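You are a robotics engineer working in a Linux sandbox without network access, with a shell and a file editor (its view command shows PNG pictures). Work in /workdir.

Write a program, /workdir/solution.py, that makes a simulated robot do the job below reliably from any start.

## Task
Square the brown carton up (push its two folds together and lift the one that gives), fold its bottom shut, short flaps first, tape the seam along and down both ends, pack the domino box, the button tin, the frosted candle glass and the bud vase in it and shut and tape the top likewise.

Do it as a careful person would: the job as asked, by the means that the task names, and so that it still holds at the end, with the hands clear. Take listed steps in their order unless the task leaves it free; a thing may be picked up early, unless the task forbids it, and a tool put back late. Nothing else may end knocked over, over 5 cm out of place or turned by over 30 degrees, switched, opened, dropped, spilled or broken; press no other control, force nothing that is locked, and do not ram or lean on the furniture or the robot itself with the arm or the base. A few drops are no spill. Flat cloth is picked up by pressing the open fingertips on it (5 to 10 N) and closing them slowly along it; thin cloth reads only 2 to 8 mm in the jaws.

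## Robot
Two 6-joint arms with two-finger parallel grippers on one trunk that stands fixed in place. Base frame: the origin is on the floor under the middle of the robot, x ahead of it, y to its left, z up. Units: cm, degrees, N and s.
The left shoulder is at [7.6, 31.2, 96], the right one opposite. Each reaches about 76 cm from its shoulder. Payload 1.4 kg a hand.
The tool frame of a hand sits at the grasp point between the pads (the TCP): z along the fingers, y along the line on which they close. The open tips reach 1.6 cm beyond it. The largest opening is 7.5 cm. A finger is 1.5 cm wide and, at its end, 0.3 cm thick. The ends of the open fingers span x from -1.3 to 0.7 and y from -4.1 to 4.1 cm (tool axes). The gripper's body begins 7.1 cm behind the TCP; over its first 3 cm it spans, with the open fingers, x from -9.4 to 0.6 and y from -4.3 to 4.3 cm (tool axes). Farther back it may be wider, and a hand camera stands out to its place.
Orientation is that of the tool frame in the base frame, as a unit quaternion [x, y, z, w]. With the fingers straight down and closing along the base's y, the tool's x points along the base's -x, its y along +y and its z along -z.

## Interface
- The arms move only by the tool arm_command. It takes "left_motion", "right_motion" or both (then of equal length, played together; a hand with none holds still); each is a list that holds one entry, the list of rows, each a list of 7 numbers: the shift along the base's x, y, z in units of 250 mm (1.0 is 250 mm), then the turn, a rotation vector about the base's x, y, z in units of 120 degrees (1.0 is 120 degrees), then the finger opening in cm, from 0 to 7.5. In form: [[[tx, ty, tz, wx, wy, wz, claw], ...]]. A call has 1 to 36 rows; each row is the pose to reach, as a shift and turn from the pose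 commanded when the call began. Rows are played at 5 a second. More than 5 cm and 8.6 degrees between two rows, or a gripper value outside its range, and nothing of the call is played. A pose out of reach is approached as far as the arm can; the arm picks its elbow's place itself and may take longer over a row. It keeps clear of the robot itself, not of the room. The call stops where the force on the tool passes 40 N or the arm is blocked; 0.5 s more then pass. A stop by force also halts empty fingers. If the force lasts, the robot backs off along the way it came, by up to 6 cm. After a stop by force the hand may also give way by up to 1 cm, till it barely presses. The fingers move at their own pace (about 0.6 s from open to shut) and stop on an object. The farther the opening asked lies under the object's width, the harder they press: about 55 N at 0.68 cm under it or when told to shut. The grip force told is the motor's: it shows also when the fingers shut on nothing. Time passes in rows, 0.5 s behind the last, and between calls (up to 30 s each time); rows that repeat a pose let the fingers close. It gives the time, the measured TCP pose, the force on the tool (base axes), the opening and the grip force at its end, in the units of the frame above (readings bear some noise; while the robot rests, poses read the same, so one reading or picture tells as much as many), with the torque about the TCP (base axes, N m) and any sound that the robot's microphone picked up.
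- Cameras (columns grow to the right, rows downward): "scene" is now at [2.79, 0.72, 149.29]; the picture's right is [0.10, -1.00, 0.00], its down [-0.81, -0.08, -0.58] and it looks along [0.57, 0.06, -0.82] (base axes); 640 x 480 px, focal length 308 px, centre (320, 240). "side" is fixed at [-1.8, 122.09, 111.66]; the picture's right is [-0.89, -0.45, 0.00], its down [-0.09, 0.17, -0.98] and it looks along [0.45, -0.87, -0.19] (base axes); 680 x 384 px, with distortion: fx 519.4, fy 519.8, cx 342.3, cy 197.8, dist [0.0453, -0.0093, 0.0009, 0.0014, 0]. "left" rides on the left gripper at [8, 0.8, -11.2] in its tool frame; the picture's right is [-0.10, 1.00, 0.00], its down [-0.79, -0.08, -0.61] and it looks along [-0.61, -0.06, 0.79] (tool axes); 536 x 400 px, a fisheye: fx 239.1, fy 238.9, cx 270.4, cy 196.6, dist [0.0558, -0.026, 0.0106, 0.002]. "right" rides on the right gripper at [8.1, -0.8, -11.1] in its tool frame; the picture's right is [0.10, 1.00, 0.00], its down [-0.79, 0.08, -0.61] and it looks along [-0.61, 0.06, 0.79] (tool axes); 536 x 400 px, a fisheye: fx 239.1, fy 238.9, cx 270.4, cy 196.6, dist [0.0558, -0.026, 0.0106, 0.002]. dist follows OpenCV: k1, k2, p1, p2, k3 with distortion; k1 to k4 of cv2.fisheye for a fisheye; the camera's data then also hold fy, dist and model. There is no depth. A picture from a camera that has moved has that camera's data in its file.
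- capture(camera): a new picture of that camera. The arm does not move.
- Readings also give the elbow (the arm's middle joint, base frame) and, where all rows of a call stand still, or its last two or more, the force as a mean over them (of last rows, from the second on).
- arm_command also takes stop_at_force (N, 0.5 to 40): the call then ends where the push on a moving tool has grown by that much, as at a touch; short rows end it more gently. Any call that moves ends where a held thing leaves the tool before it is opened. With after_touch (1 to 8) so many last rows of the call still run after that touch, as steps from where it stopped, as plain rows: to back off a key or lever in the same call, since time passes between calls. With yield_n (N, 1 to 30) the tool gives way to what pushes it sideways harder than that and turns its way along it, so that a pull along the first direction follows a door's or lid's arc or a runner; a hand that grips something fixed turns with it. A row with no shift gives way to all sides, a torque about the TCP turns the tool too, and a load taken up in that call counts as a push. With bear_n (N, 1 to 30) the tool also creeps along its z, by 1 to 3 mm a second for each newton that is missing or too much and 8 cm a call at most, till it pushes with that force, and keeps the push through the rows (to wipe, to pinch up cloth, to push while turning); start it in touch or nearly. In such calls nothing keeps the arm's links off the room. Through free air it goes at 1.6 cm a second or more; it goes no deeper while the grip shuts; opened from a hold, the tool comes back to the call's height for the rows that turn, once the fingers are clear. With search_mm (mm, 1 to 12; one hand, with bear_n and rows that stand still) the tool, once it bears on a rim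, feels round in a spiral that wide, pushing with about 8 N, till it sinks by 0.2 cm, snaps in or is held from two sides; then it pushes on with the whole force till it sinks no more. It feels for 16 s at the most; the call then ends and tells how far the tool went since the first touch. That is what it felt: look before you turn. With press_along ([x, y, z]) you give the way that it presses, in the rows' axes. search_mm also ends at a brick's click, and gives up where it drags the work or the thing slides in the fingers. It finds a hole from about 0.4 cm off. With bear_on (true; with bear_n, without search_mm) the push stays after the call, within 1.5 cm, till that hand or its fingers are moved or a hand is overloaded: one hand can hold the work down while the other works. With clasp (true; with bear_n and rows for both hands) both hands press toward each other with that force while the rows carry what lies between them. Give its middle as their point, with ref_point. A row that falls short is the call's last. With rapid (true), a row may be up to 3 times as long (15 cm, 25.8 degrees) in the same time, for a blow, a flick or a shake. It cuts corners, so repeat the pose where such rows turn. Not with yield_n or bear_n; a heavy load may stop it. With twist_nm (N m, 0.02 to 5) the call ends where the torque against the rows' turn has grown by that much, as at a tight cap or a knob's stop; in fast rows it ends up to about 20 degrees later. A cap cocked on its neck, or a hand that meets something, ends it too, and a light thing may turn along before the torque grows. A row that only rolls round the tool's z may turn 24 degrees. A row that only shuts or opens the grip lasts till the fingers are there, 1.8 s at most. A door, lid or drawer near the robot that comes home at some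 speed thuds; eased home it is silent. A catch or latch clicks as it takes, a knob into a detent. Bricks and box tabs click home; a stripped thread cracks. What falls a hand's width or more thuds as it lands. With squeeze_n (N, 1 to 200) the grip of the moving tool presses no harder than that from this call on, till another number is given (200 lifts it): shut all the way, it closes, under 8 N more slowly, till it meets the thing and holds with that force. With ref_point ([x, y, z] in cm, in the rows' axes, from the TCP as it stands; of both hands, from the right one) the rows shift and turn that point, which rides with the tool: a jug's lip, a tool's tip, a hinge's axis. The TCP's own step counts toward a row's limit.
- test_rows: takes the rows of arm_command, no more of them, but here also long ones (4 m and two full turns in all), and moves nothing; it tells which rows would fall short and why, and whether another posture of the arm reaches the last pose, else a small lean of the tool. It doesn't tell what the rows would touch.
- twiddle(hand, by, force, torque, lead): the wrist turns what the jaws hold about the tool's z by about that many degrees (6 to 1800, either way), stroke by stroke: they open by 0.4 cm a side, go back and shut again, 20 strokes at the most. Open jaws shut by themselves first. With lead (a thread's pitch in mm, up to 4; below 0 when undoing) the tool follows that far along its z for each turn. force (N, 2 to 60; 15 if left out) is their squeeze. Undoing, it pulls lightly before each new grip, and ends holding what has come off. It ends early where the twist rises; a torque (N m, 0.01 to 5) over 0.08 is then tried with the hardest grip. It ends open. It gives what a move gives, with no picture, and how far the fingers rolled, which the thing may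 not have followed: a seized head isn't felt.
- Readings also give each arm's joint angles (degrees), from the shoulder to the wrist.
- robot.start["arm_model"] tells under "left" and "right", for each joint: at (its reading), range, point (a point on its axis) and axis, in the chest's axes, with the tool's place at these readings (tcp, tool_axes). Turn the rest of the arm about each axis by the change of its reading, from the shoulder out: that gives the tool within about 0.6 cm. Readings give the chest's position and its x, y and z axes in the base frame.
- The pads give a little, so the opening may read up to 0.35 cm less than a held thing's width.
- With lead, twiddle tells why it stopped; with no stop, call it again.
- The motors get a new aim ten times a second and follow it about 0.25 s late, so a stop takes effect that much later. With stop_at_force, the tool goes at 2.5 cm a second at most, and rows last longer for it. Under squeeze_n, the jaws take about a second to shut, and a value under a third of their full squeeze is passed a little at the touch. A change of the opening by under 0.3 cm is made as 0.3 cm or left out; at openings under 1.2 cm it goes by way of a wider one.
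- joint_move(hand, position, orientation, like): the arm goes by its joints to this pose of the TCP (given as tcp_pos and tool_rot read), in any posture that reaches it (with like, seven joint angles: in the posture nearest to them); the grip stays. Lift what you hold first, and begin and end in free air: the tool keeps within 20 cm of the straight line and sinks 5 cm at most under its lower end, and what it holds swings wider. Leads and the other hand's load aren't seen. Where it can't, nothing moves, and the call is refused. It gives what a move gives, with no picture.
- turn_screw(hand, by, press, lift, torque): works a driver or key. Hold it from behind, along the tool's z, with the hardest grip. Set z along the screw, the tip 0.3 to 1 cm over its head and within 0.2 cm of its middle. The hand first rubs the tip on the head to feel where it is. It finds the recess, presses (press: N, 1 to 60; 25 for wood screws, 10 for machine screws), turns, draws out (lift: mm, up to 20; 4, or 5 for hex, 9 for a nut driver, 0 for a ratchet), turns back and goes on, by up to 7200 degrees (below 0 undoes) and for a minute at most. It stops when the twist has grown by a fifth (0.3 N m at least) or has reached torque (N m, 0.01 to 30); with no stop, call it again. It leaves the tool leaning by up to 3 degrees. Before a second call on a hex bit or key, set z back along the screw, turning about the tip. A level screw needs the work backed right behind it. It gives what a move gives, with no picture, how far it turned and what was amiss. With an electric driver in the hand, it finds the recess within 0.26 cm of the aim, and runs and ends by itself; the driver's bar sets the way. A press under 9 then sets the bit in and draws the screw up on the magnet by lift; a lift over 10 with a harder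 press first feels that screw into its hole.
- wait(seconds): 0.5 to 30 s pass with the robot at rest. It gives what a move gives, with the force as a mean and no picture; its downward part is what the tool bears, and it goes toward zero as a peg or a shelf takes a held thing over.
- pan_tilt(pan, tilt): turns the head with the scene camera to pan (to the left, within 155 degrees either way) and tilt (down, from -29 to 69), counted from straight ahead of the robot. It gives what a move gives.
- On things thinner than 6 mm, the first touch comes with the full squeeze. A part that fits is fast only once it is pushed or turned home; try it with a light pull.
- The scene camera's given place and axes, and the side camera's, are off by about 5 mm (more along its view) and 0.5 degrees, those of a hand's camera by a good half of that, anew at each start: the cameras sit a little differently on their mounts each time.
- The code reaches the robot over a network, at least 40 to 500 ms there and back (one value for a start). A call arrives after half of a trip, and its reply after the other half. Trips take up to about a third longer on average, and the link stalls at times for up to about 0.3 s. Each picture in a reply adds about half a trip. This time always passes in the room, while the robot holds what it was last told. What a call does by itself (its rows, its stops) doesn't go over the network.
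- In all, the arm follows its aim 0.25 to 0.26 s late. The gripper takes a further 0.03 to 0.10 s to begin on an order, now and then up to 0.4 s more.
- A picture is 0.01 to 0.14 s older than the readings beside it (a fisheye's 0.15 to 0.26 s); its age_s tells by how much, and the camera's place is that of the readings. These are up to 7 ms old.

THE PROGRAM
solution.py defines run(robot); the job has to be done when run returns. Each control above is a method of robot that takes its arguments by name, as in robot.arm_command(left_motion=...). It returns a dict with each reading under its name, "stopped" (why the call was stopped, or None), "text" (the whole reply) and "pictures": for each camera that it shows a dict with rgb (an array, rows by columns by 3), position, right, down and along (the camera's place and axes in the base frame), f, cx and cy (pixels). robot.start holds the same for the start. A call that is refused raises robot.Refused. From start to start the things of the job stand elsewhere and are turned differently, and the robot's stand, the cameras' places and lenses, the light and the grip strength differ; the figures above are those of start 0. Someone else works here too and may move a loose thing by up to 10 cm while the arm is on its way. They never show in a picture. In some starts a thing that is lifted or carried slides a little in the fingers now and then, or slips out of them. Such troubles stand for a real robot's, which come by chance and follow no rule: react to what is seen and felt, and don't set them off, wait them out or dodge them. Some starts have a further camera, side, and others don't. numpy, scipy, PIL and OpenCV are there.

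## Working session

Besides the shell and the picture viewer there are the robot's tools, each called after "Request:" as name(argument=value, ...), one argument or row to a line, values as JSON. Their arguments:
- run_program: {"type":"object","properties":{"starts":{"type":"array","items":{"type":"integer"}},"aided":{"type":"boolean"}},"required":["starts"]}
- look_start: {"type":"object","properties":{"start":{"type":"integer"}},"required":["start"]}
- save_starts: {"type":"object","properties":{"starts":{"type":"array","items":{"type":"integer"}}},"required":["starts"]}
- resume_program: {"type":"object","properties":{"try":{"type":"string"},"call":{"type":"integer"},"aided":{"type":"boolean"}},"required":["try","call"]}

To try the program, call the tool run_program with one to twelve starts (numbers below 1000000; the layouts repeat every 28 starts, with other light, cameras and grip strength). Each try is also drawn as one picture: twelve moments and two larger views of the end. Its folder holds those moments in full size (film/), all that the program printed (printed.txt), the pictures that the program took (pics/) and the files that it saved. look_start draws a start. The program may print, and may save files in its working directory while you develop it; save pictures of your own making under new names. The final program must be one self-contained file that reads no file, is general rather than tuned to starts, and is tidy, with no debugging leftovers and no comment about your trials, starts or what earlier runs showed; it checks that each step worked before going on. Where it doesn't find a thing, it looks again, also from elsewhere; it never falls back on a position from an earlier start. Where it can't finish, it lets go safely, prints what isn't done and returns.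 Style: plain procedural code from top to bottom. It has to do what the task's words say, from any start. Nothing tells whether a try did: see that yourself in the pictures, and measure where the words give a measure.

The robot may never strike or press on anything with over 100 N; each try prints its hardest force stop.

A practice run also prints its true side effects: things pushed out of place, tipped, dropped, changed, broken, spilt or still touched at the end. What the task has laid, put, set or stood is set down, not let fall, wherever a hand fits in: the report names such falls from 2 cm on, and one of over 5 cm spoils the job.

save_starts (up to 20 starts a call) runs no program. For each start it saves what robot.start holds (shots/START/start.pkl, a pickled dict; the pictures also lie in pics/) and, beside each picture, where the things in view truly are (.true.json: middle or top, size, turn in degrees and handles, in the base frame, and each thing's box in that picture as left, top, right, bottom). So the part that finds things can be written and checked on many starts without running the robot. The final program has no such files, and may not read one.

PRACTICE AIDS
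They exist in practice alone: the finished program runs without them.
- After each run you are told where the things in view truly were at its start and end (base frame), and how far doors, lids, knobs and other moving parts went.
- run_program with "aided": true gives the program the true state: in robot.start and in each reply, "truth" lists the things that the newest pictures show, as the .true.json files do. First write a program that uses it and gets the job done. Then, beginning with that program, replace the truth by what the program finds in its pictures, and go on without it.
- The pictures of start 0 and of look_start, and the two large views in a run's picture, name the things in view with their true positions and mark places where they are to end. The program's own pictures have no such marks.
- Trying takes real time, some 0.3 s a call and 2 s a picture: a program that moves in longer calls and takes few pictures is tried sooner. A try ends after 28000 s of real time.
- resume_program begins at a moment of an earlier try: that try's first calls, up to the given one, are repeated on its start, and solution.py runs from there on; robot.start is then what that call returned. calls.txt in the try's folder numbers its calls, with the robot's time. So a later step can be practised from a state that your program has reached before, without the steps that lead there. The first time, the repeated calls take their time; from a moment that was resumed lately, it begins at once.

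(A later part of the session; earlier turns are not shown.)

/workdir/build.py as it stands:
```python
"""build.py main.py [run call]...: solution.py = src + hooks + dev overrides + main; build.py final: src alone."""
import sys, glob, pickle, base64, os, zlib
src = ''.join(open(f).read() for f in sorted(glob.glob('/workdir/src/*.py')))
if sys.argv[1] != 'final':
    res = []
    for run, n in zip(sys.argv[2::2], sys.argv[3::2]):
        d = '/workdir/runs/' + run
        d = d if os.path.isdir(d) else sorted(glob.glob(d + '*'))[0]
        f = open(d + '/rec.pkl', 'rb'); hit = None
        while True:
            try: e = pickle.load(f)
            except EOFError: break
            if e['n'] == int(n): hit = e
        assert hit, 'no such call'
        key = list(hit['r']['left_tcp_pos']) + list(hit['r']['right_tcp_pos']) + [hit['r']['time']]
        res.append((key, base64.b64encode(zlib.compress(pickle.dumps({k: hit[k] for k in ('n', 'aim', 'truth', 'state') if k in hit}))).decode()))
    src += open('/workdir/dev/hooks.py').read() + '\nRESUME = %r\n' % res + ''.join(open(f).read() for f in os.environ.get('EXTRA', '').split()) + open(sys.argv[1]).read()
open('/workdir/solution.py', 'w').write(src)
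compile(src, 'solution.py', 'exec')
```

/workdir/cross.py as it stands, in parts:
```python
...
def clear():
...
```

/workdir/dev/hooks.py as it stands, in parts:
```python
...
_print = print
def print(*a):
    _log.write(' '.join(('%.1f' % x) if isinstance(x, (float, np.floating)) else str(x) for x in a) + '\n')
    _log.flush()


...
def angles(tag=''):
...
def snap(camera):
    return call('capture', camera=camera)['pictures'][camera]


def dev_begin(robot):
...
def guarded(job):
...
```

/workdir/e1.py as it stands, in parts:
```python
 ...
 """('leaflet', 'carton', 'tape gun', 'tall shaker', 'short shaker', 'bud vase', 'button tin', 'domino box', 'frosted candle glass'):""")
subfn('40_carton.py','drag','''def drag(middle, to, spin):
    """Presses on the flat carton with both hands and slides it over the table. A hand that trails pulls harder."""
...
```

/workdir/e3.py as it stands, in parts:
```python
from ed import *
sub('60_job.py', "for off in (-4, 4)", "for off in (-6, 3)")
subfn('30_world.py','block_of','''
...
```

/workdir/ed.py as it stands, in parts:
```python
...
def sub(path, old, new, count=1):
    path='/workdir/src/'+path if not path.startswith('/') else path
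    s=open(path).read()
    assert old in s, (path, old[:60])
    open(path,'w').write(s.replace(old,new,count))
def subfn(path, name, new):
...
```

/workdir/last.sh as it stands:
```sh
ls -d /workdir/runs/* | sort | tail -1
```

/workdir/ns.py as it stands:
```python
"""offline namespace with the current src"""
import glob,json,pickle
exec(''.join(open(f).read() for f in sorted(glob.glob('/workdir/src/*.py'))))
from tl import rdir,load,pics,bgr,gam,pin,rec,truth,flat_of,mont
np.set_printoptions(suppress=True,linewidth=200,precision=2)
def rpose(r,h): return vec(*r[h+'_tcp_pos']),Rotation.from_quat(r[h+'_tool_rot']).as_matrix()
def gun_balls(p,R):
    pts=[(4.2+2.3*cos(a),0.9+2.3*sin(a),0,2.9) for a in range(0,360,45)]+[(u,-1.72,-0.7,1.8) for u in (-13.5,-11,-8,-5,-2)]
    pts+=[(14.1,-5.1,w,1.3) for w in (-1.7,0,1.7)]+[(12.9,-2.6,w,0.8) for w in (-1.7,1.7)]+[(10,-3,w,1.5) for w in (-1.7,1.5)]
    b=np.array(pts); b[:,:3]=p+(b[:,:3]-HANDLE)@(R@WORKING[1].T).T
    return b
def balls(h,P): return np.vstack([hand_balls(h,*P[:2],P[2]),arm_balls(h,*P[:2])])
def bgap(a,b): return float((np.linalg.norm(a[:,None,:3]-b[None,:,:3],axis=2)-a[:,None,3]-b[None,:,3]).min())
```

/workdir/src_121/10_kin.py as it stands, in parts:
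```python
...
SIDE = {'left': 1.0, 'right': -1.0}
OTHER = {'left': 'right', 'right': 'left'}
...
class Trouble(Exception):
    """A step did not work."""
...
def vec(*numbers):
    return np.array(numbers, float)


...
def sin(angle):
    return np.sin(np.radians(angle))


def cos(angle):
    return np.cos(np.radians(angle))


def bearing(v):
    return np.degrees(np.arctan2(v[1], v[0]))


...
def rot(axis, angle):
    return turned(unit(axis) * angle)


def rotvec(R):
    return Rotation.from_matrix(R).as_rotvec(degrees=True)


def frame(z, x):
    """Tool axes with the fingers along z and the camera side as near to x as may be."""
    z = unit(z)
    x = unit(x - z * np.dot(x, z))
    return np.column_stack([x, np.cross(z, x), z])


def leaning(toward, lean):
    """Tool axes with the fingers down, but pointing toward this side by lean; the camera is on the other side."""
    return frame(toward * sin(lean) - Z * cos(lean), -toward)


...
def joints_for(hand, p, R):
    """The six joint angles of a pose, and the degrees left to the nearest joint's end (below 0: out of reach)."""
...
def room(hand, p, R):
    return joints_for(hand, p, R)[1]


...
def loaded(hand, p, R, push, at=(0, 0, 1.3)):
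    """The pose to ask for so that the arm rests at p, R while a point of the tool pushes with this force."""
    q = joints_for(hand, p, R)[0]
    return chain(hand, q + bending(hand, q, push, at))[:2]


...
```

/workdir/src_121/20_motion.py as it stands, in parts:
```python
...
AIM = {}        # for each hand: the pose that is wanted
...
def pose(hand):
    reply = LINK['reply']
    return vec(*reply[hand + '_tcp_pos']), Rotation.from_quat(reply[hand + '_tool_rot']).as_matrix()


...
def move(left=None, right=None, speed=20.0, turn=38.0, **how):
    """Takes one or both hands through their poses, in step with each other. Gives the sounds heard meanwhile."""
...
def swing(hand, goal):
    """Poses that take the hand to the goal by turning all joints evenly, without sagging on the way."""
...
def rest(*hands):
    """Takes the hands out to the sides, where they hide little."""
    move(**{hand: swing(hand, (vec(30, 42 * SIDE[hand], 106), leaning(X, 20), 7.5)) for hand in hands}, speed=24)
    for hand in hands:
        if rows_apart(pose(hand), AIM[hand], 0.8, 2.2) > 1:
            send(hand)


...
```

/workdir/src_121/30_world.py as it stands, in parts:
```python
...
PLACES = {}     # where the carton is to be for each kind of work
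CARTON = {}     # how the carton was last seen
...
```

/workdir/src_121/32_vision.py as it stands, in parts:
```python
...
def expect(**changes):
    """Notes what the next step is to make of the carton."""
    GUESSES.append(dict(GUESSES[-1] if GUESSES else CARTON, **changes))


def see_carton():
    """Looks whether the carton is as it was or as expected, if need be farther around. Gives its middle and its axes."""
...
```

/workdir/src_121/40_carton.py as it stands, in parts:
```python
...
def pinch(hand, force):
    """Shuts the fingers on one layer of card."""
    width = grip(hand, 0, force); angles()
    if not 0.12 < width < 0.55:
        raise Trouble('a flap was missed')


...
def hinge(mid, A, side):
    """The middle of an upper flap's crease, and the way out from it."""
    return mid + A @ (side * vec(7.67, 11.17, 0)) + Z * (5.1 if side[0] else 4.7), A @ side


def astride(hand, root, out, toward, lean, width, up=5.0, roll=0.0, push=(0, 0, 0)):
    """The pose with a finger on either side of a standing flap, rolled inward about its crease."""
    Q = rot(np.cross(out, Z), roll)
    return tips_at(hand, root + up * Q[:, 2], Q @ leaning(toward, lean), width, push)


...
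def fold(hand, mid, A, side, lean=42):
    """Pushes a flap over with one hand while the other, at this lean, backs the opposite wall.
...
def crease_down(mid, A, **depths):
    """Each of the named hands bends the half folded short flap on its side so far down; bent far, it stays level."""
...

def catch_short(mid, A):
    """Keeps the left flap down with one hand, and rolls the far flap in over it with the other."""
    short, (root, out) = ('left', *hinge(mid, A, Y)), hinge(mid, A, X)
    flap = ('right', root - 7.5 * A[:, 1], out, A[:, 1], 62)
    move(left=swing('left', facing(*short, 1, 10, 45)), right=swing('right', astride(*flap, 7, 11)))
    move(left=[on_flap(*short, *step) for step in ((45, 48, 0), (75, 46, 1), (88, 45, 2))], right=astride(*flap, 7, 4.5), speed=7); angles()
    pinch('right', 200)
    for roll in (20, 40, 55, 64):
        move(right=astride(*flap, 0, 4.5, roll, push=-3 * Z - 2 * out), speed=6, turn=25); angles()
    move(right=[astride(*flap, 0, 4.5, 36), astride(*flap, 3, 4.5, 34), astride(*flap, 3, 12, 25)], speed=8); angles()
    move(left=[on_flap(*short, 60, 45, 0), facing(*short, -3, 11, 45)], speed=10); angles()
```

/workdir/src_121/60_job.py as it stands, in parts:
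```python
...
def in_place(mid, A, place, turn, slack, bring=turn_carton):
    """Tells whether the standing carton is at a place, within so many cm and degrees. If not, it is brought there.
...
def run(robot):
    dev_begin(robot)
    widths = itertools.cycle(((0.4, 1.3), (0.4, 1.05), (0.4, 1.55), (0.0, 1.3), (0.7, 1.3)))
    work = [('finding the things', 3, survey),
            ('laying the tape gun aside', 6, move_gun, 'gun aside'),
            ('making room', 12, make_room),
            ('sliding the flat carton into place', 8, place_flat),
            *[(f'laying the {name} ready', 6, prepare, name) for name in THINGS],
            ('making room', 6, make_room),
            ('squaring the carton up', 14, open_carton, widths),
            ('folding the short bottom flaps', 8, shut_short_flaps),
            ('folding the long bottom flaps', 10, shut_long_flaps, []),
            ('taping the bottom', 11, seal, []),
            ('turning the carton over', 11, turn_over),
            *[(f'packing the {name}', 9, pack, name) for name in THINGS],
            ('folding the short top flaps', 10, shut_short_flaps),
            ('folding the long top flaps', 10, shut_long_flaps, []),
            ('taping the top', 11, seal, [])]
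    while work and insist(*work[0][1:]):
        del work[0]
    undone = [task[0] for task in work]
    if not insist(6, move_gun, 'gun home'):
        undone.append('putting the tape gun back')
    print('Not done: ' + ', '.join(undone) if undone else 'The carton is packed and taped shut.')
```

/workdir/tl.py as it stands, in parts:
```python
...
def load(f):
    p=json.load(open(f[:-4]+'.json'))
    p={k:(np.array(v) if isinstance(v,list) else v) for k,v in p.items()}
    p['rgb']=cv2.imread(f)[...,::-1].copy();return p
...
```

```bash
cd /workdir && for s in 28 54 6 3; do echo == $s; grep -v '^#' runs/121_start$s/log.txt | sed -n '/MARK 14/,/MARK 16/p' | grep -E 'MARK|top|Trouble' | cut -c1-110 | awk '!s[$0]++' | head -16; done; python - <<'E'
import pickle,glob
for s in (28,54,6,3,11,50,32,35,36,25,49,20):
    f=open(f'/workdir/runs/121_start{s}/rec.pkl','rb'); last=None; out=[]
    while True:
        try: e=pickle.load(f)
        except EOFError: break
        T=e['truth']
        if not all('brown carton %s top flap'%k in T for k in ('front','back')): continue
        v=tuple(round(T['brown carton %s top flap'%k]['now']) for k in ('front','back'))
        st=e['state']['STEP']['at']
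        if st>15: break
        if last is None or max(abs(v[0]-last[0]),abs(v[1]-last[1]))>=3: out.append(f"{e['n']}({st}):{v[0]},{v[1]}"); last=v
    print(s,' '.join(out))
E
```

```text
== 28
MARK 14 turn_over  327 t=664
MARK 14 turn_over  334 t=683
MARK 14 turn_over  347 t=710
     wall 88.8 bot - - - - top 1 5 -1 - [44.5 -1.4 85.3] 85.5
     wall 88.8 bot 91 90 95 - top 1 5 -10 1 [44.6 -1.2 85.4] 84.0
MARK 14 turn_over  358 t=739
     wall 88.8 bot - - 94 - top 1 - -1 1
MARK 15 pack domino box 359 t=739
     wall 88.8 bot 90 90 94 - top 1 5 -1 1 [43.6 -4.  79.2] -4.1
     wall 88.8 bot 90 90 94 93 top 1 5 -1 - [43.8 -4.  79.3] -4.1
     wall 88.8 bot 90 90 91 92 top 1 5 -1 - [43.9 -4.1 79.2] -4.5
     wall 88.8 bot 90 90 90 - top 1 5 -1 1 [44.1 -4.2 79.2] -4.1
MARK 15 pack domino box 374 t=773
     wall 88.8 bot - - - - top 1 - -1 1
MARK 16 pack button tin 375 t=773
== 54
MARK 14 turn_over  465 t=874
MARK 14 turn_over  472 t=892
Trouble: stopped in row 4 (left hand): the held thing left the tool; the commanded pose is now the measured on
MARK 14 turn_over  486 t=916
     wall 88.6 bot - - - - top -0 8 -1 - [44.7 -0.7 85.3] 86.3
     wall 88.6 bot 90 90 91 - top -0 8 -5 1 [44.3 -0.5 85.7] 87.0
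MARK 14 turn_over  497 t=954
     wall 88.6 bot - - - - top -0 - -1 1
MARK 15 pack domino box 498 t=954
     wall 88.6 bot 90 90 90 - top -0 8 -1 1 [43.9 -3.9 79.2] -1.1
     wall 88.6 bot 90 90 90 91 top -0 7 -1 - [44.9 -4.2 79.2] 0.0
     wall 88.6 bot 90 90 90 90 top -0 7 -1 - [45.  -4.2 79.2] 0.4
     wall 88.6 bot 90 90 90 - top -0 7 -1 -1 [45.1 -4.  79.2] 1.1
MARK 15 pack domino box 513 t=986
     wall 88.6 bot - - - - top -0 - -1 -1
MARK 16 pack button tin 514 t=986
== 6
MARK 14 turn_over  295 t=510
MARK 14 turn_over  302 t=525
MARK 14 turn_over  315 t=548
     wall 89.2 bot - - - - top 1 1 -1 - [43.7 -1.2 85.3] 84.0
     wall 89.2 bot 90 90 90 - top 1 1 -3 1 [43.1 -0.9 85.7] 84.4
MARK 14 turn_over  326 t=574
     wall 89.2 bot - - - - top 1 - 1 1
MARK 15 pack domino box 327 t=574
Trouble: stopped in row 4 (left hand): the held thing left the tool; the commanded pose is now the measured on
MARK 15 pack domino box 344 t=600
     wall 89.2 bot 90 90 90 90 top 1 1 1 1 [43.9 -4.4 79.2] -1.5
     wall 89.2 bot 90 90 90 90 top 1 1 0 1 [44.  -4.4 79.2] -1.1
     wall 89.2 bot 90 90 90 90 top 1 1 -0 - [44.2 -4.5 79.2] -1.5
     wall 89.2 bot 90 90 90 - top 1 1 -0 1 [44.5 -4.7 79.2] -0.4
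MARK 15 pack domino box 359 t=631
     wall 89.2 bot - - - - top 1 - -0 1
== 3
MARK 14 turn_over  299 t=533
MARK 14 turn_over  306 t=549
MARK 14 turn_over  319 t=573
     wall 88.0 bot - - - - top 1 0 -1 - [44.5 -1.2 85.3] 87.0
     wall 88.0 bot 90 90 90 - top 1 0 -5 1 [44.3 -1.4 85.8] 87.0
MARK 14 turn_over  330 t=599
     wall 88.0 bot - - - - top 1 - -0 1
MARK 15 pack domino box 331 t=599
     wall 88.0 bot 90 90 90 - top 1 0 -0 1 [43.3 -4.2 79.2] 0.4
     wall 88.0 bot 90 90 90 90 top 1 -0 -1 - [43.8 -4.4 79.2] 3.0
     wall 88.0 bot 90 90 90 90 top 1 -0 -1 - [44.1 -4.5 79.2] 2.2
     wall 88.0 bot 90 90 90 - top 1 -0 -1 1 [44.5 -4.5 79.2] 3.0
MARK 15 pack domino box 346 t=631
     wall 88.0 bot - - - - top 1 - -1 1
MARK 16 pack button tin 347 t=631
28 0(1):0,0 121(10):3,0 140(10):1,3 146(10):1,7 147(10):1,10 149(10):1,15 154(10):1,5 221(12):-1,8 233(12):3,6 267(13):0,6 304(13):-3,10 316(13):0,5
54 0(1):0,0 104(10):3,0 129(10):1,3 131(10):1,8 134(10):1,1 192(12):0,4 199(12):0,1 204(12):11,1 205(12):6,1 207(12):10,1 209(12):1,1 240(13):1,11 242(13):0,19 246(13):0,8 266(13):1,16 272(13):1,8 312(13):1,17 318(13):1,8 344(13):-2,18 373(13):0,7 433(13):-2,10 438(13):-6,14 441(13):-3,11 468(14):-1,8
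6 0(1):0,0 128(10):1,3 130(10):1,6 131(10):1,10 133(10):1,7 134(10):1,2 180(12):0,-1 184(12):0,3 200(12):4,1 207(12):1,0
3 4(1):0,0 137(10):1,3 138(10):1,6 139(10):1,9 140(10):1,6 141(10):1,2 212(12):4,1 219(12):1,-1
11 4(1):0,0 117(10):1,3 130(10):1,0 136(10):1,4 139(10):1,7 140(10):1,4 155(11):1,1 205(12):-2,1 209(12):1,1 210(12):4,1 243(13):0,2
50 4(1):0,0 112(10):3,0 120(10):0,0 137(10):0,3 165(11):0,0 196(12):0,3 208(12):4,1 241(13):1,2
32 0(1):0,0 127(10):3,0 152(10):1,3 153(10):1,6 154(10):1,9 155(10):1,6 156(10):1,12 157(10):1,1 160(10):1,6 161(10):1,2 229(12):6,1 237(12):2,-1 290(13):0,2 298(13):2,-1
35 4(1):0,0 131(10):1,4 135(10):1,1 192(12):-1,4 198(12):0,1 204(12):3,1 205(12):6,1 211(12):1,0
36 0(1):0,0 118(10):3,0 144(10):1,3 198(12):1,-1 199(12):1,3 218(12):4,1 224(12):1,0
25 0(1):0,0 146(10):1,4 161(11):1,1 200(12):0,5 207(12):0,2 221(12):3,1 281(13):-2,3 301(13):1,1
49 0(1):0,0 122(10):3,0 147(10):2,3 207(12):-1,2 221(12):6,1 225(12):3,0 228(12):4,-3 256(13):0,1
20 0(1):0,0 117(10):1,3 119(10):0,0 264(13):2,3 306(13):2,0
```

```bash
cd /workdir && cat > t22.py <<'E'
from ev import *
mid=vec(43.5,-4.5,79.2)
def bridge(hand,A,across,along,up,elev=48.5):
    d=-SIDE[hand]*A[:,1]
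    R=frame(d*sin(elev)-Z*cos(elev),Z)
    tip=mid+A@vec(across,-SIDE[hand]*along,4.7+up)
    return tip-R@vec(-0.8,0,1.6),R,0
for hand in SIDE:
    for turn in (-40,-30,-20,-10,0,10,20,30,40,60,79):
        A=rot(Z,turn); p,R,_=bridge(hand,A,-3,5.7,0)
        q,r=joints_for(hand,p,R); q2,r2=joints_for(hand,p+9*Z,R)
        o=OTHER[hand]; root,out=hinge(mid,A,X); s=SIDE[o]
        fl=(o,root+7.5*s*A[:,1],out,-s*A[:,1],62)
        rr=[]
        for roll in (0,64):
            Q=rot(np.cross(out,Z),roll); R2=Q@leaning(fl[3],62); P=(fl[1]+4.5*Q[:,2]-1.5*R2[:,2],R2,0)
            rr.append((round(room(o,*P[:2])),round(bgap(balls(hand,(p,R,0)),balls(o,P)),1)))
        print(hand,turn,q.round(0),round(r),round(r2),rr)
E
./py t22.py
```

```text
left -40 [31. 64. 56. 71. 42. 76.] 17 1 [(36, 9.9), (-4, 3.5)]
left -30 [31. 55. 73. 51. 42. 91.] 27 22 [(42, 9.9), (-4, 3.5)]
left -20 [ 32.  48.  87.  32.  43. 108.] 10 10 [(34, 9.9), (1, 3.5)]
left -10 [ 33.  44.  97.  16.  47. 123.] -5 -5 [(29, 9.9), (10, 3.5)]
left 0 [ 35.  40. 105.   2.  52. 137.] -19 -19 [(26, 9.9), (22, 3.5)]
left 10 [ 37.  38. 110.  -8.  59. 148.] -30 -30 [(8, 9.9), (22, 3.5)]
left 20 [ 40.  37. 113. -15.  68. 159.] -41 -41 [(-34, 9.9), (1, 3.5)]
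left 30 [ 42.  37. 115. -19.  77. 168.] -50 -50 [(-70, 9.0), (-39, 3.5)]
left 40 [ 45.  37. 115. -20.  86. 177.] -59 -59 [(-104, 6.6), (-47, 3.5)]
left 60 [  50.   40.  110.  -16.  105. -167.] -49 -49 [(-158, 1.6), (-59, 3.5)]
left 79 [  53.   44.  100.   -3.  120. -149.] -31 -31 [(-193, -3.5), (-116, 3.5)]
right -40 [ 34.  29. 130. -27.  78. 169.] -51 -51 [(-121, 9.3), (-30, 3.5)]
right -30 [ 31.  29. 129. -23.  69. 160.] -42 -42 [(-79, 9.9), (7, 3.5)]
right -20 [ 28.  30. 126. -16.  60. 149.] -31 -31 [(-34, 9.9), (24, 3.5)]
right -10 [ 26.  31. 121.  -6.  53. 137.] -19 -19 [(27, 9.9), (30, 3.5)]
right 0 [ 24.  34. 115.   7.  47. 124.] -6 -6 [(30, 9.9), (19, 3.5)]
right 10 [ 22.  38. 106.  23.  43. 108.] 10 10 [(36, 9.9), (11, 3.5)]
right 20 [21. 43. 95. 40. 42. 92.] 26 26 [(43, 9.9), (7, 3.5)]
right 30 [21. 50. 83. 57. 42. 76.] 31 15 [(50, 9.9), (7, 3.5)]
right 40 [21. 57. 70. 73. 45. 62.] 15 -1 [(41, 9.9), (10, 3.5)]
right 60 [ 22.  76.  36. 104.  54.  40.] -16 -37 [(31, 9.9), (30, 3.5)]
right 79 [ 24.  87.  14. 122.  65.  25.] -34 -43 [(34, 9.9), (12, -0.8)]
```

```bash
cd /workdir && cat > t22.py <<'E'
from ev import *
def bridge(hand,mid,A,across,along,up,yaw,slant,elev=48.5):
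    d=-SIDE[hand]*rot(Z,yaw)@A[:,1]
    R=rot(d,slant)@frame(d*sin(elev)-Z*cos(elev),Z)
    tip=mid+A@vec(across,0,4.7+up)+along*d
    return tip-R@vec(-0.8,0,1.6),R,0
for mid in (vec(43.5,-4.5,79.2),vec(45,-6,79.2)):
  for slant in (-20,-10,0,10,20,30):
    out=[]
    for yaw in (-30,-20,-10,0):
        p,R,_=bridge('left',mid,np.eye(3),-3,5.7,0,yaw,slant)
        q,r=joints_for('left',p,R); q2,r2=joints_for('left',p+6*Z,R)
        out.append('%4d:%3.0f %3.0f (J6 %3.0f J7 %3.0f)'%(yaw,r,r2,q[4],q[5]))
    print(slant,R[:,0].round(2),*out)
E
./py t22.py
```

```text
-20 [ 0.26 -0.66  0.7 ]  -30:  1 -12 (J6  41 J7  94)  -20:  9   9 (J6  39 J7 109)  -10: -7  -7 (J6  39 J7 125)    0:-22 -22 (J6  41 J7 140)
-10 [ 0.13 -0.66  0.74]  -30: 22  12 (J6  41 J7  94)  -20:  9   9 (J6  41 J7 109)  -10: -7  -7 (J6  43 J7 125)    0:-21 -21 (J6  47 J7 139)
0 [ 0.   -0.66  0.75]  -30: 24  24 (J6  42 J7  94)  -20:  9   9 (J6  43 J7 109)  -10: -6  -6 (J6  47 J7 124)    0:-19 -19 (J6  52 J7 137)
10 [-0.13 -0.66  0.74]  -30: 24  24 (J6  42 J7  94)  -20:  9   9 (J6  45 J7 109)  -10: -4  -4 (J6  51 J7 122)    0:-16 -16 (J6  58 J7 134)
20 [-0.26 -0.66  0.7 ]  -30: 24  24 (J6  43 J7  94)  -20: 10  10 (J6  48 J7 108)  -10: -2  -2 (J6  55 J7 120)    0:-12 -12 (J6  63 J7 130)
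30 [-0.37 -0.66  0.65]  -30: 24  24 (J6  43 J7  94)  -20: 11  11 (J6  50 J7 107)  -10:  1   1 (J6  59 J7 117)    0: -8  -8 (J6  68 J7 126)
-20 [ 0.26 -0.66  0.7 ]  -30:-19 -25 (J6  41 J7  94)  -20:  9   8 (J6  39 J7 109)  -10: -7  -7 (J6  39 J7 125)    0:-23 -23 (J6  41 J7 141)
-10 [ 0.13 -0.66  0.74]  -30: 15   4 (J6  41 J7  95)  -20:  8   8 (J6  41 J7 110)  -10: -7  -7 (J6  43 J7 125)    0:-21 -21 (J6  47 J7 139)
0 [ 0.   -0.66  0.75]  -30: 23  23 (J6  42 J7  95)  -20:  8   8 (J6  43 J7 110)  -10: -6  -6 (J6  47 J7 124)    0:-19 -19 (J6  52 J7 137)
10 [-0.13 -0.66  0.74]  -30: 23  23 (J6  42 J7  95)  -20:  8   8 (J6  46 J7 110)  -10: -5  -5 (J6  51 J7 123)    0:-16 -16 (J6  58 J7 134)
20 [-0.26 -0.66  0.7 ]  -30: 23  23 (J6  43 J7  95)  -20:  9   9 (J6  48 J7 109)  -10: -2  -2 (J6  55 J7 120)    0:-12 -12 (J6  63 J7 130)
30 [-0.37 -0.66  0.65]  -30: 23  23 (J6  43 J7  95)  -20: 11  11 (J6  50 J7 107)  -10:  1   1 (J6  59 J7 117)    0: -8  -8 (J6  68 J7 126)
```

```bash
cd /workdir && cat > e_tmp.py <<'E'
from ed import *
subfn('40_carton.py','catch_short','''
def spread_long(mid, A):
    """Bends both long flaps outward, because one that leans in bars the short flaps."""
    flaps = {}
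    for hand, s in SIDE.items():
        root, out = hinge(mid, A, -s * X)
        flaps[hand] = (hand, root + 4.5 * s * A[:, 1], out, -s * A[:, 1], 42)

    def go(*steps, **how):
        move(**{hand: [astride(*flaps[hand], *step) for step in steps] for hand in SIDE}, **how); angles()
    move(**{hand: swing(hand, astride(*flaps[hand], 7, 11)) for hand in SIDE})
    go((7, 4), speed=8)
    for hand in SIDE:
        pinch(hand, 200)
    go((0, 4, -12), (0, 4, -24), (0, 4, -24), speed=6, turn=25)
    go((0, 4, -6), (5, 4, -6), (5, 4, -6), (5, 12, 0), speed=8)


def catch_short(mid, A):
    """Keeps both short flaps down under the left hand's sloping edge, and rolls the far flap in over them."""
    root, out = hinge(mid, A, X)
    flap = ('right', root - 7.5 * A[:, 1], out, A[:, 1], 62)
    R, edge = frame(-rot(Z, min(-18, bearing(A[:, 0]) - 6)) @ Y * sin(42) - Z * cos(42), Z), vec(-5.1, 0, -2.2)

    def bridge(along, up, down=0.0):
        return (*loaded('left', mid + A @ vec(-3.5, along, 4.7 + up) - R @ edge, R, -down * Z, edge), 0)

    def roll(angle):
        move(right=astride(*flap, 0, 4.5, angle, push=-3 * Z - 2 * out), speed=6, turn=25); angles()
        if np.linalg.norm(rotvec(pose('right')[1] @ AIM['right'][1].T)) > 20:
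            raise Trouble('the far flap is stuck')
    move(left=swing('left', bridge(1, 12)), right=swing('right', astride(*flap, 7, 11)))
    move(left=[bridge(1, 4.8), bridge(0, 2, 3), bridge(0, -0.7, 5)], right=astride(*flap, 7, 4.5), speed=6); angles()
    print('bridge', A.T @ (pose('left')[0] + pose('left')[1] @ edge - mid), rotvec(pose('left')[1] @ R.T)); snap('scene')
    pinch('right', 200)
    roll(20)
    roll(42); snap('scene')
    move(left=[bridge(0, 3), bridge(3, 13)], speed=8); angles()
    roll(55)
    roll(66)
    move(right=[astride(*flap, 0, 4.5, 36), astride(*flap, 3, 4.5, 34), astride(*flap, 3, 12, 25)], speed=8); angles()
''')
E
python e_tmp.py; cat > dev/ff.py <<'E'


def job(robot):
    dev_begin(robot)
    try:
        mid, A = see_carton()
        if CARTON['flaps'][2] < 25 or CARTON['flaps'][3] < 25:
            spread_long(mid, A)
            rest('left', 'right')
            for hand, side, lean in (('left', Y, 42), ('right', -Y, 30)):
                mid, A = see_carton()
                k = 2 + (hand == 'right')
                if CARTON['flaps'][k] < 25:
                    f = list(CARTON['flaps']); f[k] = 50
                    expect(flaps=f)
                    fold(hand, mid, A, side, lean)
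                    rest('left', 'right')
            mid, A = see_carton()
            expect(flaps=[0, 0, 55, 75])
            crease_down(mid, A, left=97, right=135)
            rest('left', 'right')
            mid, A = see_carton()
        expect(flaps=[28, 0, 86, 86])
        catch_short(mid, A)
        rest('left', 'right')
        see_carton()
    except Trouble as t:
        print('Trouble', t)
        _print('Trouble', t)


run = guarded(job)
E
grep -n 'MARK 19' runs/121_start6/log.txt runs/121_start28/log.txt | head -12; python build.py dev/ff.py 121_start6 446 121_start28 449; ls runs | tail -3
```

```text
runs/121_start6/log.txt:786:MARK 19 shut_short_flaps  408 t=720
runs/121_start6/log.txt:822:MARK 19 shut_short_flaps  423 t=744
runs/121_start6/log.txt:861:MARK 19 shut_short_flaps  439 t=767
runs/121_start6/log.txt:874:MARK 19 shut_short_flaps  446 t=785
runs/121_start6/log.txt:890:MARK 19 shut_short_flaps  454 t=805
runs/121_start28/log.txt:878:MARK 19 shut_short_flaps  449 t=926
runs/121_start28/log.txt:916:MARK 19 shut_short_flaps  464 t=955
runs/121_start28/log.txt:954:MARK 19 shut_short_flaps  479 t=982
runs/121_start28/log.txt:992:MARK 19 shut_short_flaps  494 t=1010
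runs/121_start28/log.txt:1030:MARK 19 shut_short_flaps  509 t=1038
runs/121_start28/log.txt:1068:MARK 19 shut_short_flaps  524 t=1066
runs/121_start28/log.txt:1106:MARK 19 shut_short_flaps  539 t=1093
121_start50
121_start54
121_start6
```

Request:
resume_program(
  try="121_start6",
  call=446,
  aided=true,
)

```text
start 6: the program ran to its end; ended at 815 s after 14 calls; force stops 0; side effects: none; picture: runs/122_start6/film.png
truly, at the start (base frame, cm): brown carton middle [46.4, -4.3, 74.2], turned -82.0 degrees; domino box middle [64.8, 27.9, 75.7], turned 166.0 degrees; brown carton inside top [42.0, -4.9, 81.8], turned -82.0 degrees; button tin middle [64.5, 39.4, 75.7], turned 34.0 degrees; frosted candle glass middle [64.4, 0.4, 77.2], turned -70.0 degrees; bud vase middle [70.5, -11.4, 77.6], turned -121.0 degrees; brown carton back bottom flap middle [39.8, -20.4, 75.1], turned to 0.0 degrees (shut 90.0, open 0.0); brown carton front bottom flap middle [37.6, -5.6, 74.2], turned to 0.0 degrees (shut 90.0, open 0.0); brown carton left bottom flap middle [37.5, -2.0, 74.8], turned to 0.0 degrees (shut 90.0, open 0.0); short shaker middle [42.5, 40.0, 76.7], turned -101.0 degrees; brown carton back wall middle [48.6, -19.1, 75.1], turned to 178.0 degrees (shut 90.0, open 0.0); brown carton left wall middle [45.9, -0.8, 74.8], turned to 2.0 degrees (shut 90.0, open 0.0); brown carton back top flap middle [57.4, -17.8, 75.1], turned to 0.0 degrees (shut 90.0, open 0.0); brown carton front top flap middle [55.2, -3.0, 74.2], turned to 0.0 degrees (shut 90.0, open 0.0); brown carton left top flap middle [54.3, 0.4, 74.8], turned to 0.0 degrees (shut 90.0, open 0.0); tall shaker middle [46.5, 26.0, 78.7], turned -81.0 degrees
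truly, at the end (base frame, cm): brown carton middle [36.6, -6.1, 79.2], turned 90.0 degrees; domino box middle [48.0, -6.9, 76.4], turned 90.0 degrees; brown carton inside top [44.2, -6.1, 74.8], turned 90.0 degrees; button tin middle [40.7, -6.6, 76.3], turned -89.0 degrees; frosted candle glass middle [40.5, 1.0, 77.9], turned -13.0 degrees; bud vase middle [47.7, 1.1, 78.3], turned -34.0 degrees; short shaker middle [42.5, 40.0, 76.7], turned -101.0 degrees; red tape gun middle [49.5, -43.2, 76.9], turned 42.0 degrees; tall shaker middle [46.5, 26.0, 78.7], turned -81.0 degrees; brown carton left top flap middle [44.2, -13.4, 84.4], turned to 83.0 degrees (shut 90.0, open 0.0); brown carton left wall middle [44.3, -17.2, 79.2], turned to 89.2 degrees (shut 90.0, open 0.0); brown carton front top flap middle [36.5, -6.1, 88.1], turned to -1.3 degrees (shut 90.0, open 0.0); brown carton left bottom flap middle [44.2, -13.3, 74.5], turned to 89.7 degrees (shut 90.0, open 0.0)
truly, parts that move: brown carton back bottom flap turns from 90 (shut) to 0 (open) degrees: 0 at the start, -6.3 to 90.3 on the way, 90 at the end; brown carton front bottom flap turns from 90 (shut) to 0 (open) degrees: 0 at the start, -10.6 to 90.3 on the way, 90 at the end; brown carton left bottom flap turns from 90 (shut) to 0 (open) degrees: 0 at the start, 0 to 166.6 on the way, 89.7 at the end; brown carton back wall turns from 90 (shut) to 0 (open) degrees: 178 at the start, 53.4 to 178 on the way, 90.8 at the end; brown carton left wall turns from 90 (shut) to 0 (open) degrees: 2 at the start, 2 to 126.6 on the way, 89.2 at the end; brown carton back top flap turns from 90 (shut) to 0 (open) degrees: 0 at the start, -1.5 to 62.9 on the way, 28.7 at the end; brown carton front top flap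 turns from 90 (shut) to 0 (open) degrees: 0 at the start, -13.3 to 6.2 on the way, -1.3 at the end; brown carton left top flap turns from 90 (shut) to 0 (open) degrees: 0 at the start, -5.3 to 138.8 on the way, 83 at the end
```

```bash
cd /workdir; cut -c1-230 runs/122_start6/log.txt; ls runs/122_start6/pics | tail -5; cat vw.py | head -20
```

```text
#447 capture scene
    see 5944/0.98 5899/0.98 (2) [43.9 -6.2 79.1] turn -0.4 shear -2.0 flaps [3.0, -3.0, 60.0, 90.0] ERR [ 0.2 -0.  -0.3] 0.8 max 1.1
     wall 89.2 bot - - 90 - top -0 - 77 -
#448 t=793 | L [ 38.7 -10.2  97.2] e[-0.1  0.  -0.4] r[ 0. -1. -1.] F[0. 0. 1.] g0.00 | R [ 51.5 -15.1  95.7] e[-0.   0.1 -0.2] r[-0. -0.  0.] F[-0. -0.  1.] g6.96  
#449 t=796 | L [ 39.  -11.2  84.5] e[ 0.9 -1.   2.3] r[-3. -2.  1.] F[-1.  0. -3.] g0.00 | R [ 51.7 -15.1  89.4] e[0.2 0.1 0. ] r[-0. -1.  0.] F[-1. -0.  0.] g6.96  
     wall 89.2 bot 90 90 90 - top -4 1 96 107 [43.8 -6.2 79.2] -1.1
bridge [-3.3  0.1  3.7] [0.8 0.4 1.3]
#450 capture scene
#451 t=798 | R [ 51.4 -15.   89.4] e[-0.1  0.1  0. ] r[0. 0. 0.] F[ 0. -0.  0.] g0.29  
     wall 89.2 bot 90 90 90 - top -4 -2 97 107 [43.8 -6.2 79.2] -1.1
#452 t=799 | R [ 49.7 -15.   89.3] e[1.8 0.3 2.2] r[ 1. -5.  0.] F[-1.  1. -3.] g0.29  
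     wall 89.2 bot 90 90 90 - top -4 17 97 107 [43.8 -6.2 79.2] -1.1
#453 t=800 | R [ 47.9 -14.9  88.5] e[1.8 0.2 2.8] r[ 1. -6.  0.] F[-1.  1. -4.] g0.26  
     wall 89.2 bot 90 90 90 - top -4 40 97 108 [43.8 -6.2 79.2] -1.1
#454 capture scene
#455 t=804 | L [38.7 -8.3 98.4] e[-0.1 -0.  -0.2] r[ 0.  0. -0.] F[0. 0. 0.] g0.00  
     wall 89.2 bot 90 90 90 - top -1 40 85 87 [43.8 -6.2 79.2] -1.1
#456 t=805 | R [ 46.9 -14.9  87.6] e[1.5 0.1 2.8] r[ 1. -7.  0.] F[ 0.  2. -5.] g0.26  
     wall 89.2 bot 90 90 90 - top -1 54 87 88 [43.6 -6.3 79.2] 0.4
#457 t=806 | R [ 46.4 -14.9  86.9] e[ 1.3 -0.   3. ] r[ 1. -6. -0.] F[ 2.  2. -5.] g0.29  
     wall 89.2 bot 90 90 90 - top -13 63 88 88 [43.6 -6.3 79.2] 0.4
#458 t=808 | R [ 46.3 -14.9  96.1] e[0.2 0.2 0.3] r[ 1. -1.  1.] F[-0. -1. -0.] g2.98  
     wall 89.2 bot 90 90 90 - top -1 29 83 86 [44.2 -5.9 79.2] 1.1
#459 t=815 | L [ 29.8  41.7 105.9] e[-0.2 -0.3 -0.1] r[-1.  1.  1.] F[0. 0. 1.] g7.49 | R [ 29.8 -41.9 105.9] e[-0.2  0.1 -0.1] r[ 0.  1. -0.] F[0. 0. 0.] g7.46  
#460 capture scene
    see 4583/0.96 4515/0.97 (2) [44.  -5.9 79.1] turn 1.3 shear -2.0 flaps [28.0, -2.0, 98.0, 98.0] ERR [-0.2  0.  -0.3] 0.4 max 1.1
     wall 89.2 bot - - 90 - top -1 - 83 -
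END 460 t=815
501_scene.png
505_scene.json
505_scene.png
511_scene.json
511_scene.png
import sys,subprocess
from tl import *
# vw.py N [cols] [cam]: the last N pictures of the last run
r=subprocess.check_output(['bash','/workdir/last.sh']).decode().strip().split('/')[-1][:3]
n=int(sys.argv[1]);cols=int(sys.argv[2]) if len(sys.argv)>2 else 2;cam=sys.argv[3] if len(sys.argv)>3 else ''
fs=pics(r,cam)[-n:]
mont([bgr(gam(load(f)['rgb'],0.7)) for f in fs],'v/a.png',cols,labels=[f.split('/')[-1] for f in fs])
```

```bash
cd /workdir && cat > e_tmp.py <<'E'
from ed import *
subfn('40_carton.py','catch_short','''
def catch_short(mid, A, angle):
    """Keeps both short flaps down under the left hand's sloping edge, and rolls the far flap in over them from an angle."""
    root, out = hinge(mid, A, X)
    flap = ('right', root - 7.5 * A[:, 1], out, A[:, 1], 62)
    R, edge = frame(-rot(Z, min(-18, bearing(A[:, 0]) - 6)) @ Y * sin(42) - Z * cos(42), Z), vec(-5.1, 0, -2.2)

    def bridge(along, up, down=0.0):
        return (*loaded('left', mid + A @ vec(-3.5, along, 4.7 + up) - R @ edge, R, -down * Z, edge), 0)

    def roll(to):
        move(right=astride(*flap, 0, 4.5, to, push=-3 * Z - 2 * out), speed=6, turn=25); angles()
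        if np.linalg.norm(rotvec(pose('right')[1] @ AIM['right'][1].T)) > 20:
            raise Trouble('the far flap is stuck')
    move(left=swing('left', bridge(1, 12)), right=swing('right', astride(*flap, 7, 11, angle)))
    move(left=[bridge(1, 4.8), bridge(0, 2, 3), bridge(0, -0.7, 5)], right=astride(*flap, 7, 4.5, angle), speed=6); angles()
    pinch('right', 200)
    roll(24)
    roll(42)
    move(left=[bridge(0, 3), bridge(3, 13)], speed=8); angles()
    roll(55)
    roll(66)
    move(right=[astride(*flap, 0, 4.5, 36), astride(*flap, 3, 4.5, 34), astride(*flap, 3, 12, 25)], speed=8); angles()
''')
subfn('60_job.py','shut_short_flaps','''
def shut_short_flaps(begun):
    """Folds the short flaps in. At the top they cannot be bent far, so the far long flap has to keep them down."""
    mid, A = see_carton()
    (far, near, left, right), top = CARTON['flaps'], CARTON['shut']
    if min(left, right) > 70 and (far > 20 or not top):
        return True
    if not in_place(mid, A, PLACES['packing' if top else 'folding'], -3.0 * top, (4.5, 11 if top else 13)):
        return False
    begun.append('left' if left < 25 else 'right' if right < 25 else 'both')
    if begun[-2:] == [begun[-1]] * 2 and min(left, right) < 25:
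        begun.clear()
        spread_long(mid, A)
    elif left < 25:
        expect(flaps=[far, near, 50, right])
        fold('left', mid, A, Y)
    elif right < 25:
        expect(flaps=[far, near, left, 50])
        fold('right', mid, A, -Y, 30)
    elif top:
        expect(flaps=[far, near, 55, 75])
        crease_down(mid, A, left=97, right=135)
        expect(flaps=[29, near, 85, 85])
        catch_short(mid, A, np.clip(far - 4, 0, 20))
    else:
        expect(flaps=[far, near, 90, 90])
        crease_down(mid, A, left=165, right=165)
    rest('left', 'right')
''')
sub('60_job.py',"('folding the short bottom flaps', 8, shut_short_flaps)","('folding the short bottom flaps', 10, shut_short_flaps, [])")
sub('60_job.py',"('folding the short top flaps', 10, shut_short_flaps)","('folding the short top flaps', 12, shut_short_flaps, [])")
E
python e_tmp.py; python build.py dev/main.py 121_start6 446 121_start28 449; python t21.py vase 120 121; cat t21.py
```

```text
120_start11  r lean 35 r 50 | thing ahead +0.0 side +0.0 z 6.4 | scene err +0.0 | w 28.3 | moved -0.0 +0.1 +0.1 tilt 1 [-0.1 -0.  -0. ]
120_start12  r lean 48 r 67 | thing ahead -0.1 side +0.3 z 6.8 | scene err -0.0 | w 28.9 | moved -0.0 -0.1 +0.1 tilt 1 [0.  0.4 0.3]
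120_start17  r lean 35 r 53 | thing ahead -0.6 side +0.5 z 6.9 | scene err +0.3 | w 27.7 | moved +0.0 +0.0 +0.0 tilt 1 [1.  0.2 0.3]
120_start17  r lean 48 r 61 | thing ahead -0.3 side -0.0 z 6.8 | scene err +0.1 | w 28.5 | moved +0.1 +0.1 +0.1 tilt 3 [ 0.1 -0.8  0.5]
120_start18  r lean 45 r 62 | thing ahead -0.0 side -0.0 z 6.6 | scene err +0.0 | w 28.6 | moved +0.0 +0.0 +0.0 tilt 1 [-0.2  0.2  0.2]
120_start18  r lean 48 r 63 | thing ahead -0.2 side +0.2 z 6.5 | scene err +0.2 | w 28.4 | moved -0.0 -0.1 +0.1 tilt 2 [-0.4  0.5  0.3]
120_start23  r lean 35 r 47 | thing ahead -0.1 side +0.2 z 6.7 | scene err +0.0 | w 28.8 | moved -0.0 -0.1 +0.0 tilt 1 [ 1.1 -0.6  0.1]
120_start23  r lean 48 r 61 | thing ahead +0.1 side -0.3 z 6.3 | scene err -0.1 | w 28.8 | moved +0.0 +0.1 +0.1 tilt 2 [ 0.7 -0.6 -0. ]
120_start27  r lean 35 r 51 | thing ahead -0.3 side +0.0 z 6.6 | scene err +0.1 | w 28.2 | moved +0.0 -0.1 +0.0 tilt 1 [-0.3  0.  -0. ]
120_start27  r lean 48 r 61 | thing ahead -0.1 side -0.3 z 7.0 | scene err -0.1 | w 28.9 | moved -0.0 +0.2 +0.1 tilt 3 [ 0.1 -0.2  0.3]
120_start3   r lean 35 r 46 | thing ahead +0.4 side +0.4 z 6.6 | scene err -0.1 | w 28.4 | moved +0.0 -0.4 +0.0 tilt 1 [ 0.4 -0.4 -0.5]
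120_start5   r lean 35 r 55 | thing ahead +0.7 side -0.0 z 6.8 | scene err -0.8 | w 28.5 | moved +0.1 -0.1 +0.1 tilt 1 [0.2 0.1 0.2]
120_start5   r lean 48 r 62 | thing ahead +0.5 side +0.1 z 6.9 | scene err -0.7 | w 28.3 | moved +0.0 -0.2 +0.1 tilt 4 [0.1 0.8 0.3]
121_start11  r lean 35 r 50 | thing ahead -0.0 side +0.1 z 6.6 | scene err +0.0 | w 28.3 | moved +0.0 +0.0 +0.0 tilt 1 [-0.1 -0.  -0. ]
121_start11  r lean 49 r 59 | thing ahead -0.3 side -0.1 z 6.8 | scene err +0.1 | w 28.5 | moved +0.1 -0.1 +0.0 tilt 1 [-0.1 -0.1 -0. ]
121_start11  r lean 49 r 57 | thing ahead -0.2 side -0.2 z 6.7 | scene err +0.1 | w 28.7 | moved +0.0 +0.0 +0.0 tilt 1 [-0. -0. -0.]
121_start20  r lean 48 r 65 | thing ahead +1.1 side -0.5 z 5.6 | scene err -0.3 | w  0.0 | moved +0.8 -0.6 +0.0 tilt 0 [-0.4 -1.4 -1.3]
121_start20  r lean 48 r 67 | thing ahead +0.5 side -0.6 z 6.6 | scene err -0.5 | w  0.0 | moved +0.8 -0.8 +0.0 tilt 0 [-0.  -0.9 -0.5]
121_start20  r lean 48 r 67 | thing ahead +1.0 side -0.8 z 6.7 | scene err -0.9 | w  0.0 | moved +0.2 +0.1 +0.1 tilt 3 [-1.4 -1.2 -1.7]
121_start20  r lean 47 r 67 | thing ahead +1.1 side -0.8 z 5.8 | scene err -0.8 | w  0.0 | moved +0.1 -0.1 +0.1 tilt 3 [-1.8 -0.8 -2.5]
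121_start20  r lean 46 r 67 | thing ahead +1.5 side -0.9 z 5.0 | scene err -0.8 | w  0.0 | moved +0.0 +0.0 +0.0 tilt 0 [-1.6 -0.3 -2.3]
121_start20  r lean 46 r 67 | thing ahead +1.6 side -0.9 z 5.1 | scene err -0.9 | w  0.0 | moved +0.0 +0.0 +0.0 tilt 0 [-1.9 -1.4 -2.4]
121_start25  r lean 35 r 35 | thing ahead -0.1 side +0.2 z 6.7 | scene err +0.1 | w 27.8 | moved +0.0 -0.5 +0.0 tilt 0 [ 0.2 -0.  -0.1]
121_start25  r lean 36 r 62 | thing ahead -0.2 side -0.3 z 7.0 | scene err -0.4 | w 28.2 | moved +0.2 +0.3 +0.1 tilt 4 [0.7 0.1 1. ]
121_start25  r lean 49 r 62 | thing ahead +0.0 side -0.5 z 7.6 | scene err -0.6 | w 28.6 | moved -0.0 +0.2 +0.1 tilt 4 [0.4 0.3 1.1]
121_start28  r lean 35 r 60 | thing ahead -0.4 side +0.1 z 6.8 | scene err -0.1 | w 28.1 | moved +1.2 -0.2 +0.2 tilt 5 [0.8 0.4 1.1]
121_start28  r lean 49 r 64 | thing ahead -0.2 side +0.3 z 7.2 | scene err -0.3 | w 30.8 | moved +0.2 -0.3 +0.2 tilt 6 [0.6 0.  1. ]
121_start3   r lean 35 r 46 | thing ahead +0.3 side +0.3 z 6.3 | scene err -0.1 | w 30.4 | moved +0.0 -0.3 +0.0 tilt 0 [ 0.4 -0.3 -0.4]
121_start3   r lean 49 r 62 | thing ahead -0.2 side +0.3 z 6.8 | scene err -0.1 | w 27.8 | moved -0.0 -0.4 +0.1 tilt 1 [0.2 0.  0.3]
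121_start32  r lean 35 r 51 | thing ahead -0.2 side +0.4 z 6.6 | scene err -0.2 | w 28.9 | moved +0.0 -0.2 +0.1 tilt 2 [0.8 0.3 0.4]
121_start32  r lean 48 r 62 | thing ahead -0.0 side +0.4 z 6.9 | scene err -0.2 | w 28.3 | moved +0.1 -0.3 +0.1 tilt 3 [ 0.6 -0.2  0.7]
121_start35  r lean 52 r 68 | thing ahead -0.3 side -0.4 z 6.8 | scene err +0.2 | w 27.7 | moved +0.0 +0.1 +0.0 tilt 1 [-0.   0.8  0.5]
121_start35  r lean 48 r 62 | thing ahead -0.0 side -0.2 z 6.9 | scene err -0.1 | w 27.7 | moved +0.1 -0.1 +0.0 tilt 1 [-0.1  0.4  0.5]
121_start36  r lean 52 r 68 | thing ahead -0.9 side +0.1 z 6.3 | scene err +1.0 | w 27.0 | moved -0.1 -0.1 +0.0 tilt 1 [-0.1  0.3  0.1]
121_start36  r lean 48 r 62 | thing ahead -0.5 side +0.6 z 6.7 | scene err +0.5 | w 27.8 | moved -0.0 -0.3 +0.2 tilt 5 [-0.5  0.5  0.3]
121_start49  r lean 35 r 24 | thing ahead -0.5 side +0.5 z 6.5 | scene err +0.6 | w 28.0 | moved +0.1 -0.4 +0.1 tilt 2 [ 0.9 -0.3 -0.3]
121_start49  r lean 48 r 61 | thing ahead +0.2 side -0.0 z 6.6 | scene err +0.1 | w 28.6 | moved +0.1 +0.1 +0.1 tilt 1 [ 0.4 -0.5 -0.2]
121_start49  r lean 48 r 60 | thing ahead +0.5 side -0.5 z 7.2 | scene err -0.6 | w 29.1 | moved +0.1 +0.3 +0.2 tilt 5 [ 0.3 -0.1  0.5]
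121_start49  r lean 48 r 58 | thing ahead +0.6 side -0.4 z 6.7 | scene err -0.6 | w 28.6 | moved -0.0 +0.2 +0.1 tilt 4 [ 0.  -0.1  0.1]
121_start49  r lean 48 r 57 | thing ahead +0.2 side -0.3 z 7.2 | scene err -0.6 | w 28.6 | moved -0.1 +0.1 +0.1 tilt 2 [0.3 0.1 0.4]
121_start49  r lean 48 r 55 | thing ahead +0.5 side -0.3 z 7.1 | scene err -0.6 | w 28.6 | moved -0.1 +0.3 +0.1 tilt 3 [ 0.2 -0.2  0.4]
121_start50  r lean 35 r 42 | thing ahead -0.2 side +0.3 z 6.8 | scene err +0.1 | w 28.8 | moved -0.0 -0.1 +0.1 tilt 1 [ 0.6 -0.7 -0.1]
121_start50  r lean 48 r 61 | thing ahead -0.2 side -0.2 z 6.6 | scene err +0.2 | w 28.5 | moved +0.0 +0.0 +0.0 tilt 0 [ 0.2 -0.2  0. ]
121_start54  r lean 49 r 62 | thing ahead -0.5 side +0.3 z 6.7 | scene err -0.0 | w 28.3 | moved +0.2 -0.5 +0.1 tilt 3 [-0.4  0.5  0.5]
121_start6   r lean 49 r 68 | thing ahead -0.8 side -0.0 z 6.3 | scene err +0.3 | w 26.9 | moved -0.0 +0.5 +0.1 tilt 2 [ 0.6 -0.4  0.8]
"""takes: thing's true place before the grip in the hand's level axes (ahead, left), TCP height, width, shift by the grip"""
import sys,re,glob,pickle,numpy as np
from scipy.spatial.transform import Rotation as Ro
rows={}
for d in sorted(sum((glob.glob('runs/'+a+'*') for a in sys.argv[2:]),[])):
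    f=open(d+'/rec.pkl','rb'); E={}
    while True:
        try: e=pickle.load(f)
        except EOFError: break
        E[e['n']]=e
    n=0; seen=None
    for l in open(d+'/log.txt'):
        m=re.match(r'#(\d+) ',l)
        if m: n=int(m.group(1)); hand='left' if '| L' in l else 'right'
        if l.startswith('hand sees'): seen=l; n0=n
        m=re.match(r'width (.*) ([\d.]+)$',l)
        if m and sys.argv[1] in m.group(1) and n in E and n0 in E:
            name=m.group(1); key='red '+name if 'gun' in name else name
            try: a,b=np.array(E[n0]['truth'][key]['centre']),np.array(E[n]['truth'][key]['centre'])
            except KeyError: continue
            r=E[n]['r']; p=np.array(r[hand+'_tcp_pos']); R=Ro.from_quat(r[hand+'_tool_rot']).as_matrix()
            y=R[:,1]*[1,1,0]; y/=np.linalg.norm(y); x=np.cross(y,[0,0,1]); x*=-np.sign(x@R[:,0])
            W=np.array([*E[n0]['state']['WORLD'][name][0][:2],0])
            print('%-12s %s lean %2.0f r %2.0f | thing ahead %+.1f side %+.1f z %.1f | scene err %+.1f | w %4s | moved %+.1f %+.1f %+.1f tilt %s'%(d[5:],hand[0],np.degrees(np.arccos(-R[2,2])),np.hypot(p[0]-6,abs(p[1]-(30 if hand=='left' else -30))),(a-p)@x,(a-p)@y,p[2]-74,(W-a)@x,m.group(2),(b-a)@x,(b-a)@y,(b-a)[2],E[n]['truth'][key].get('tilt')), re.findall(r'\[.*?\]',seen)[-1])
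```

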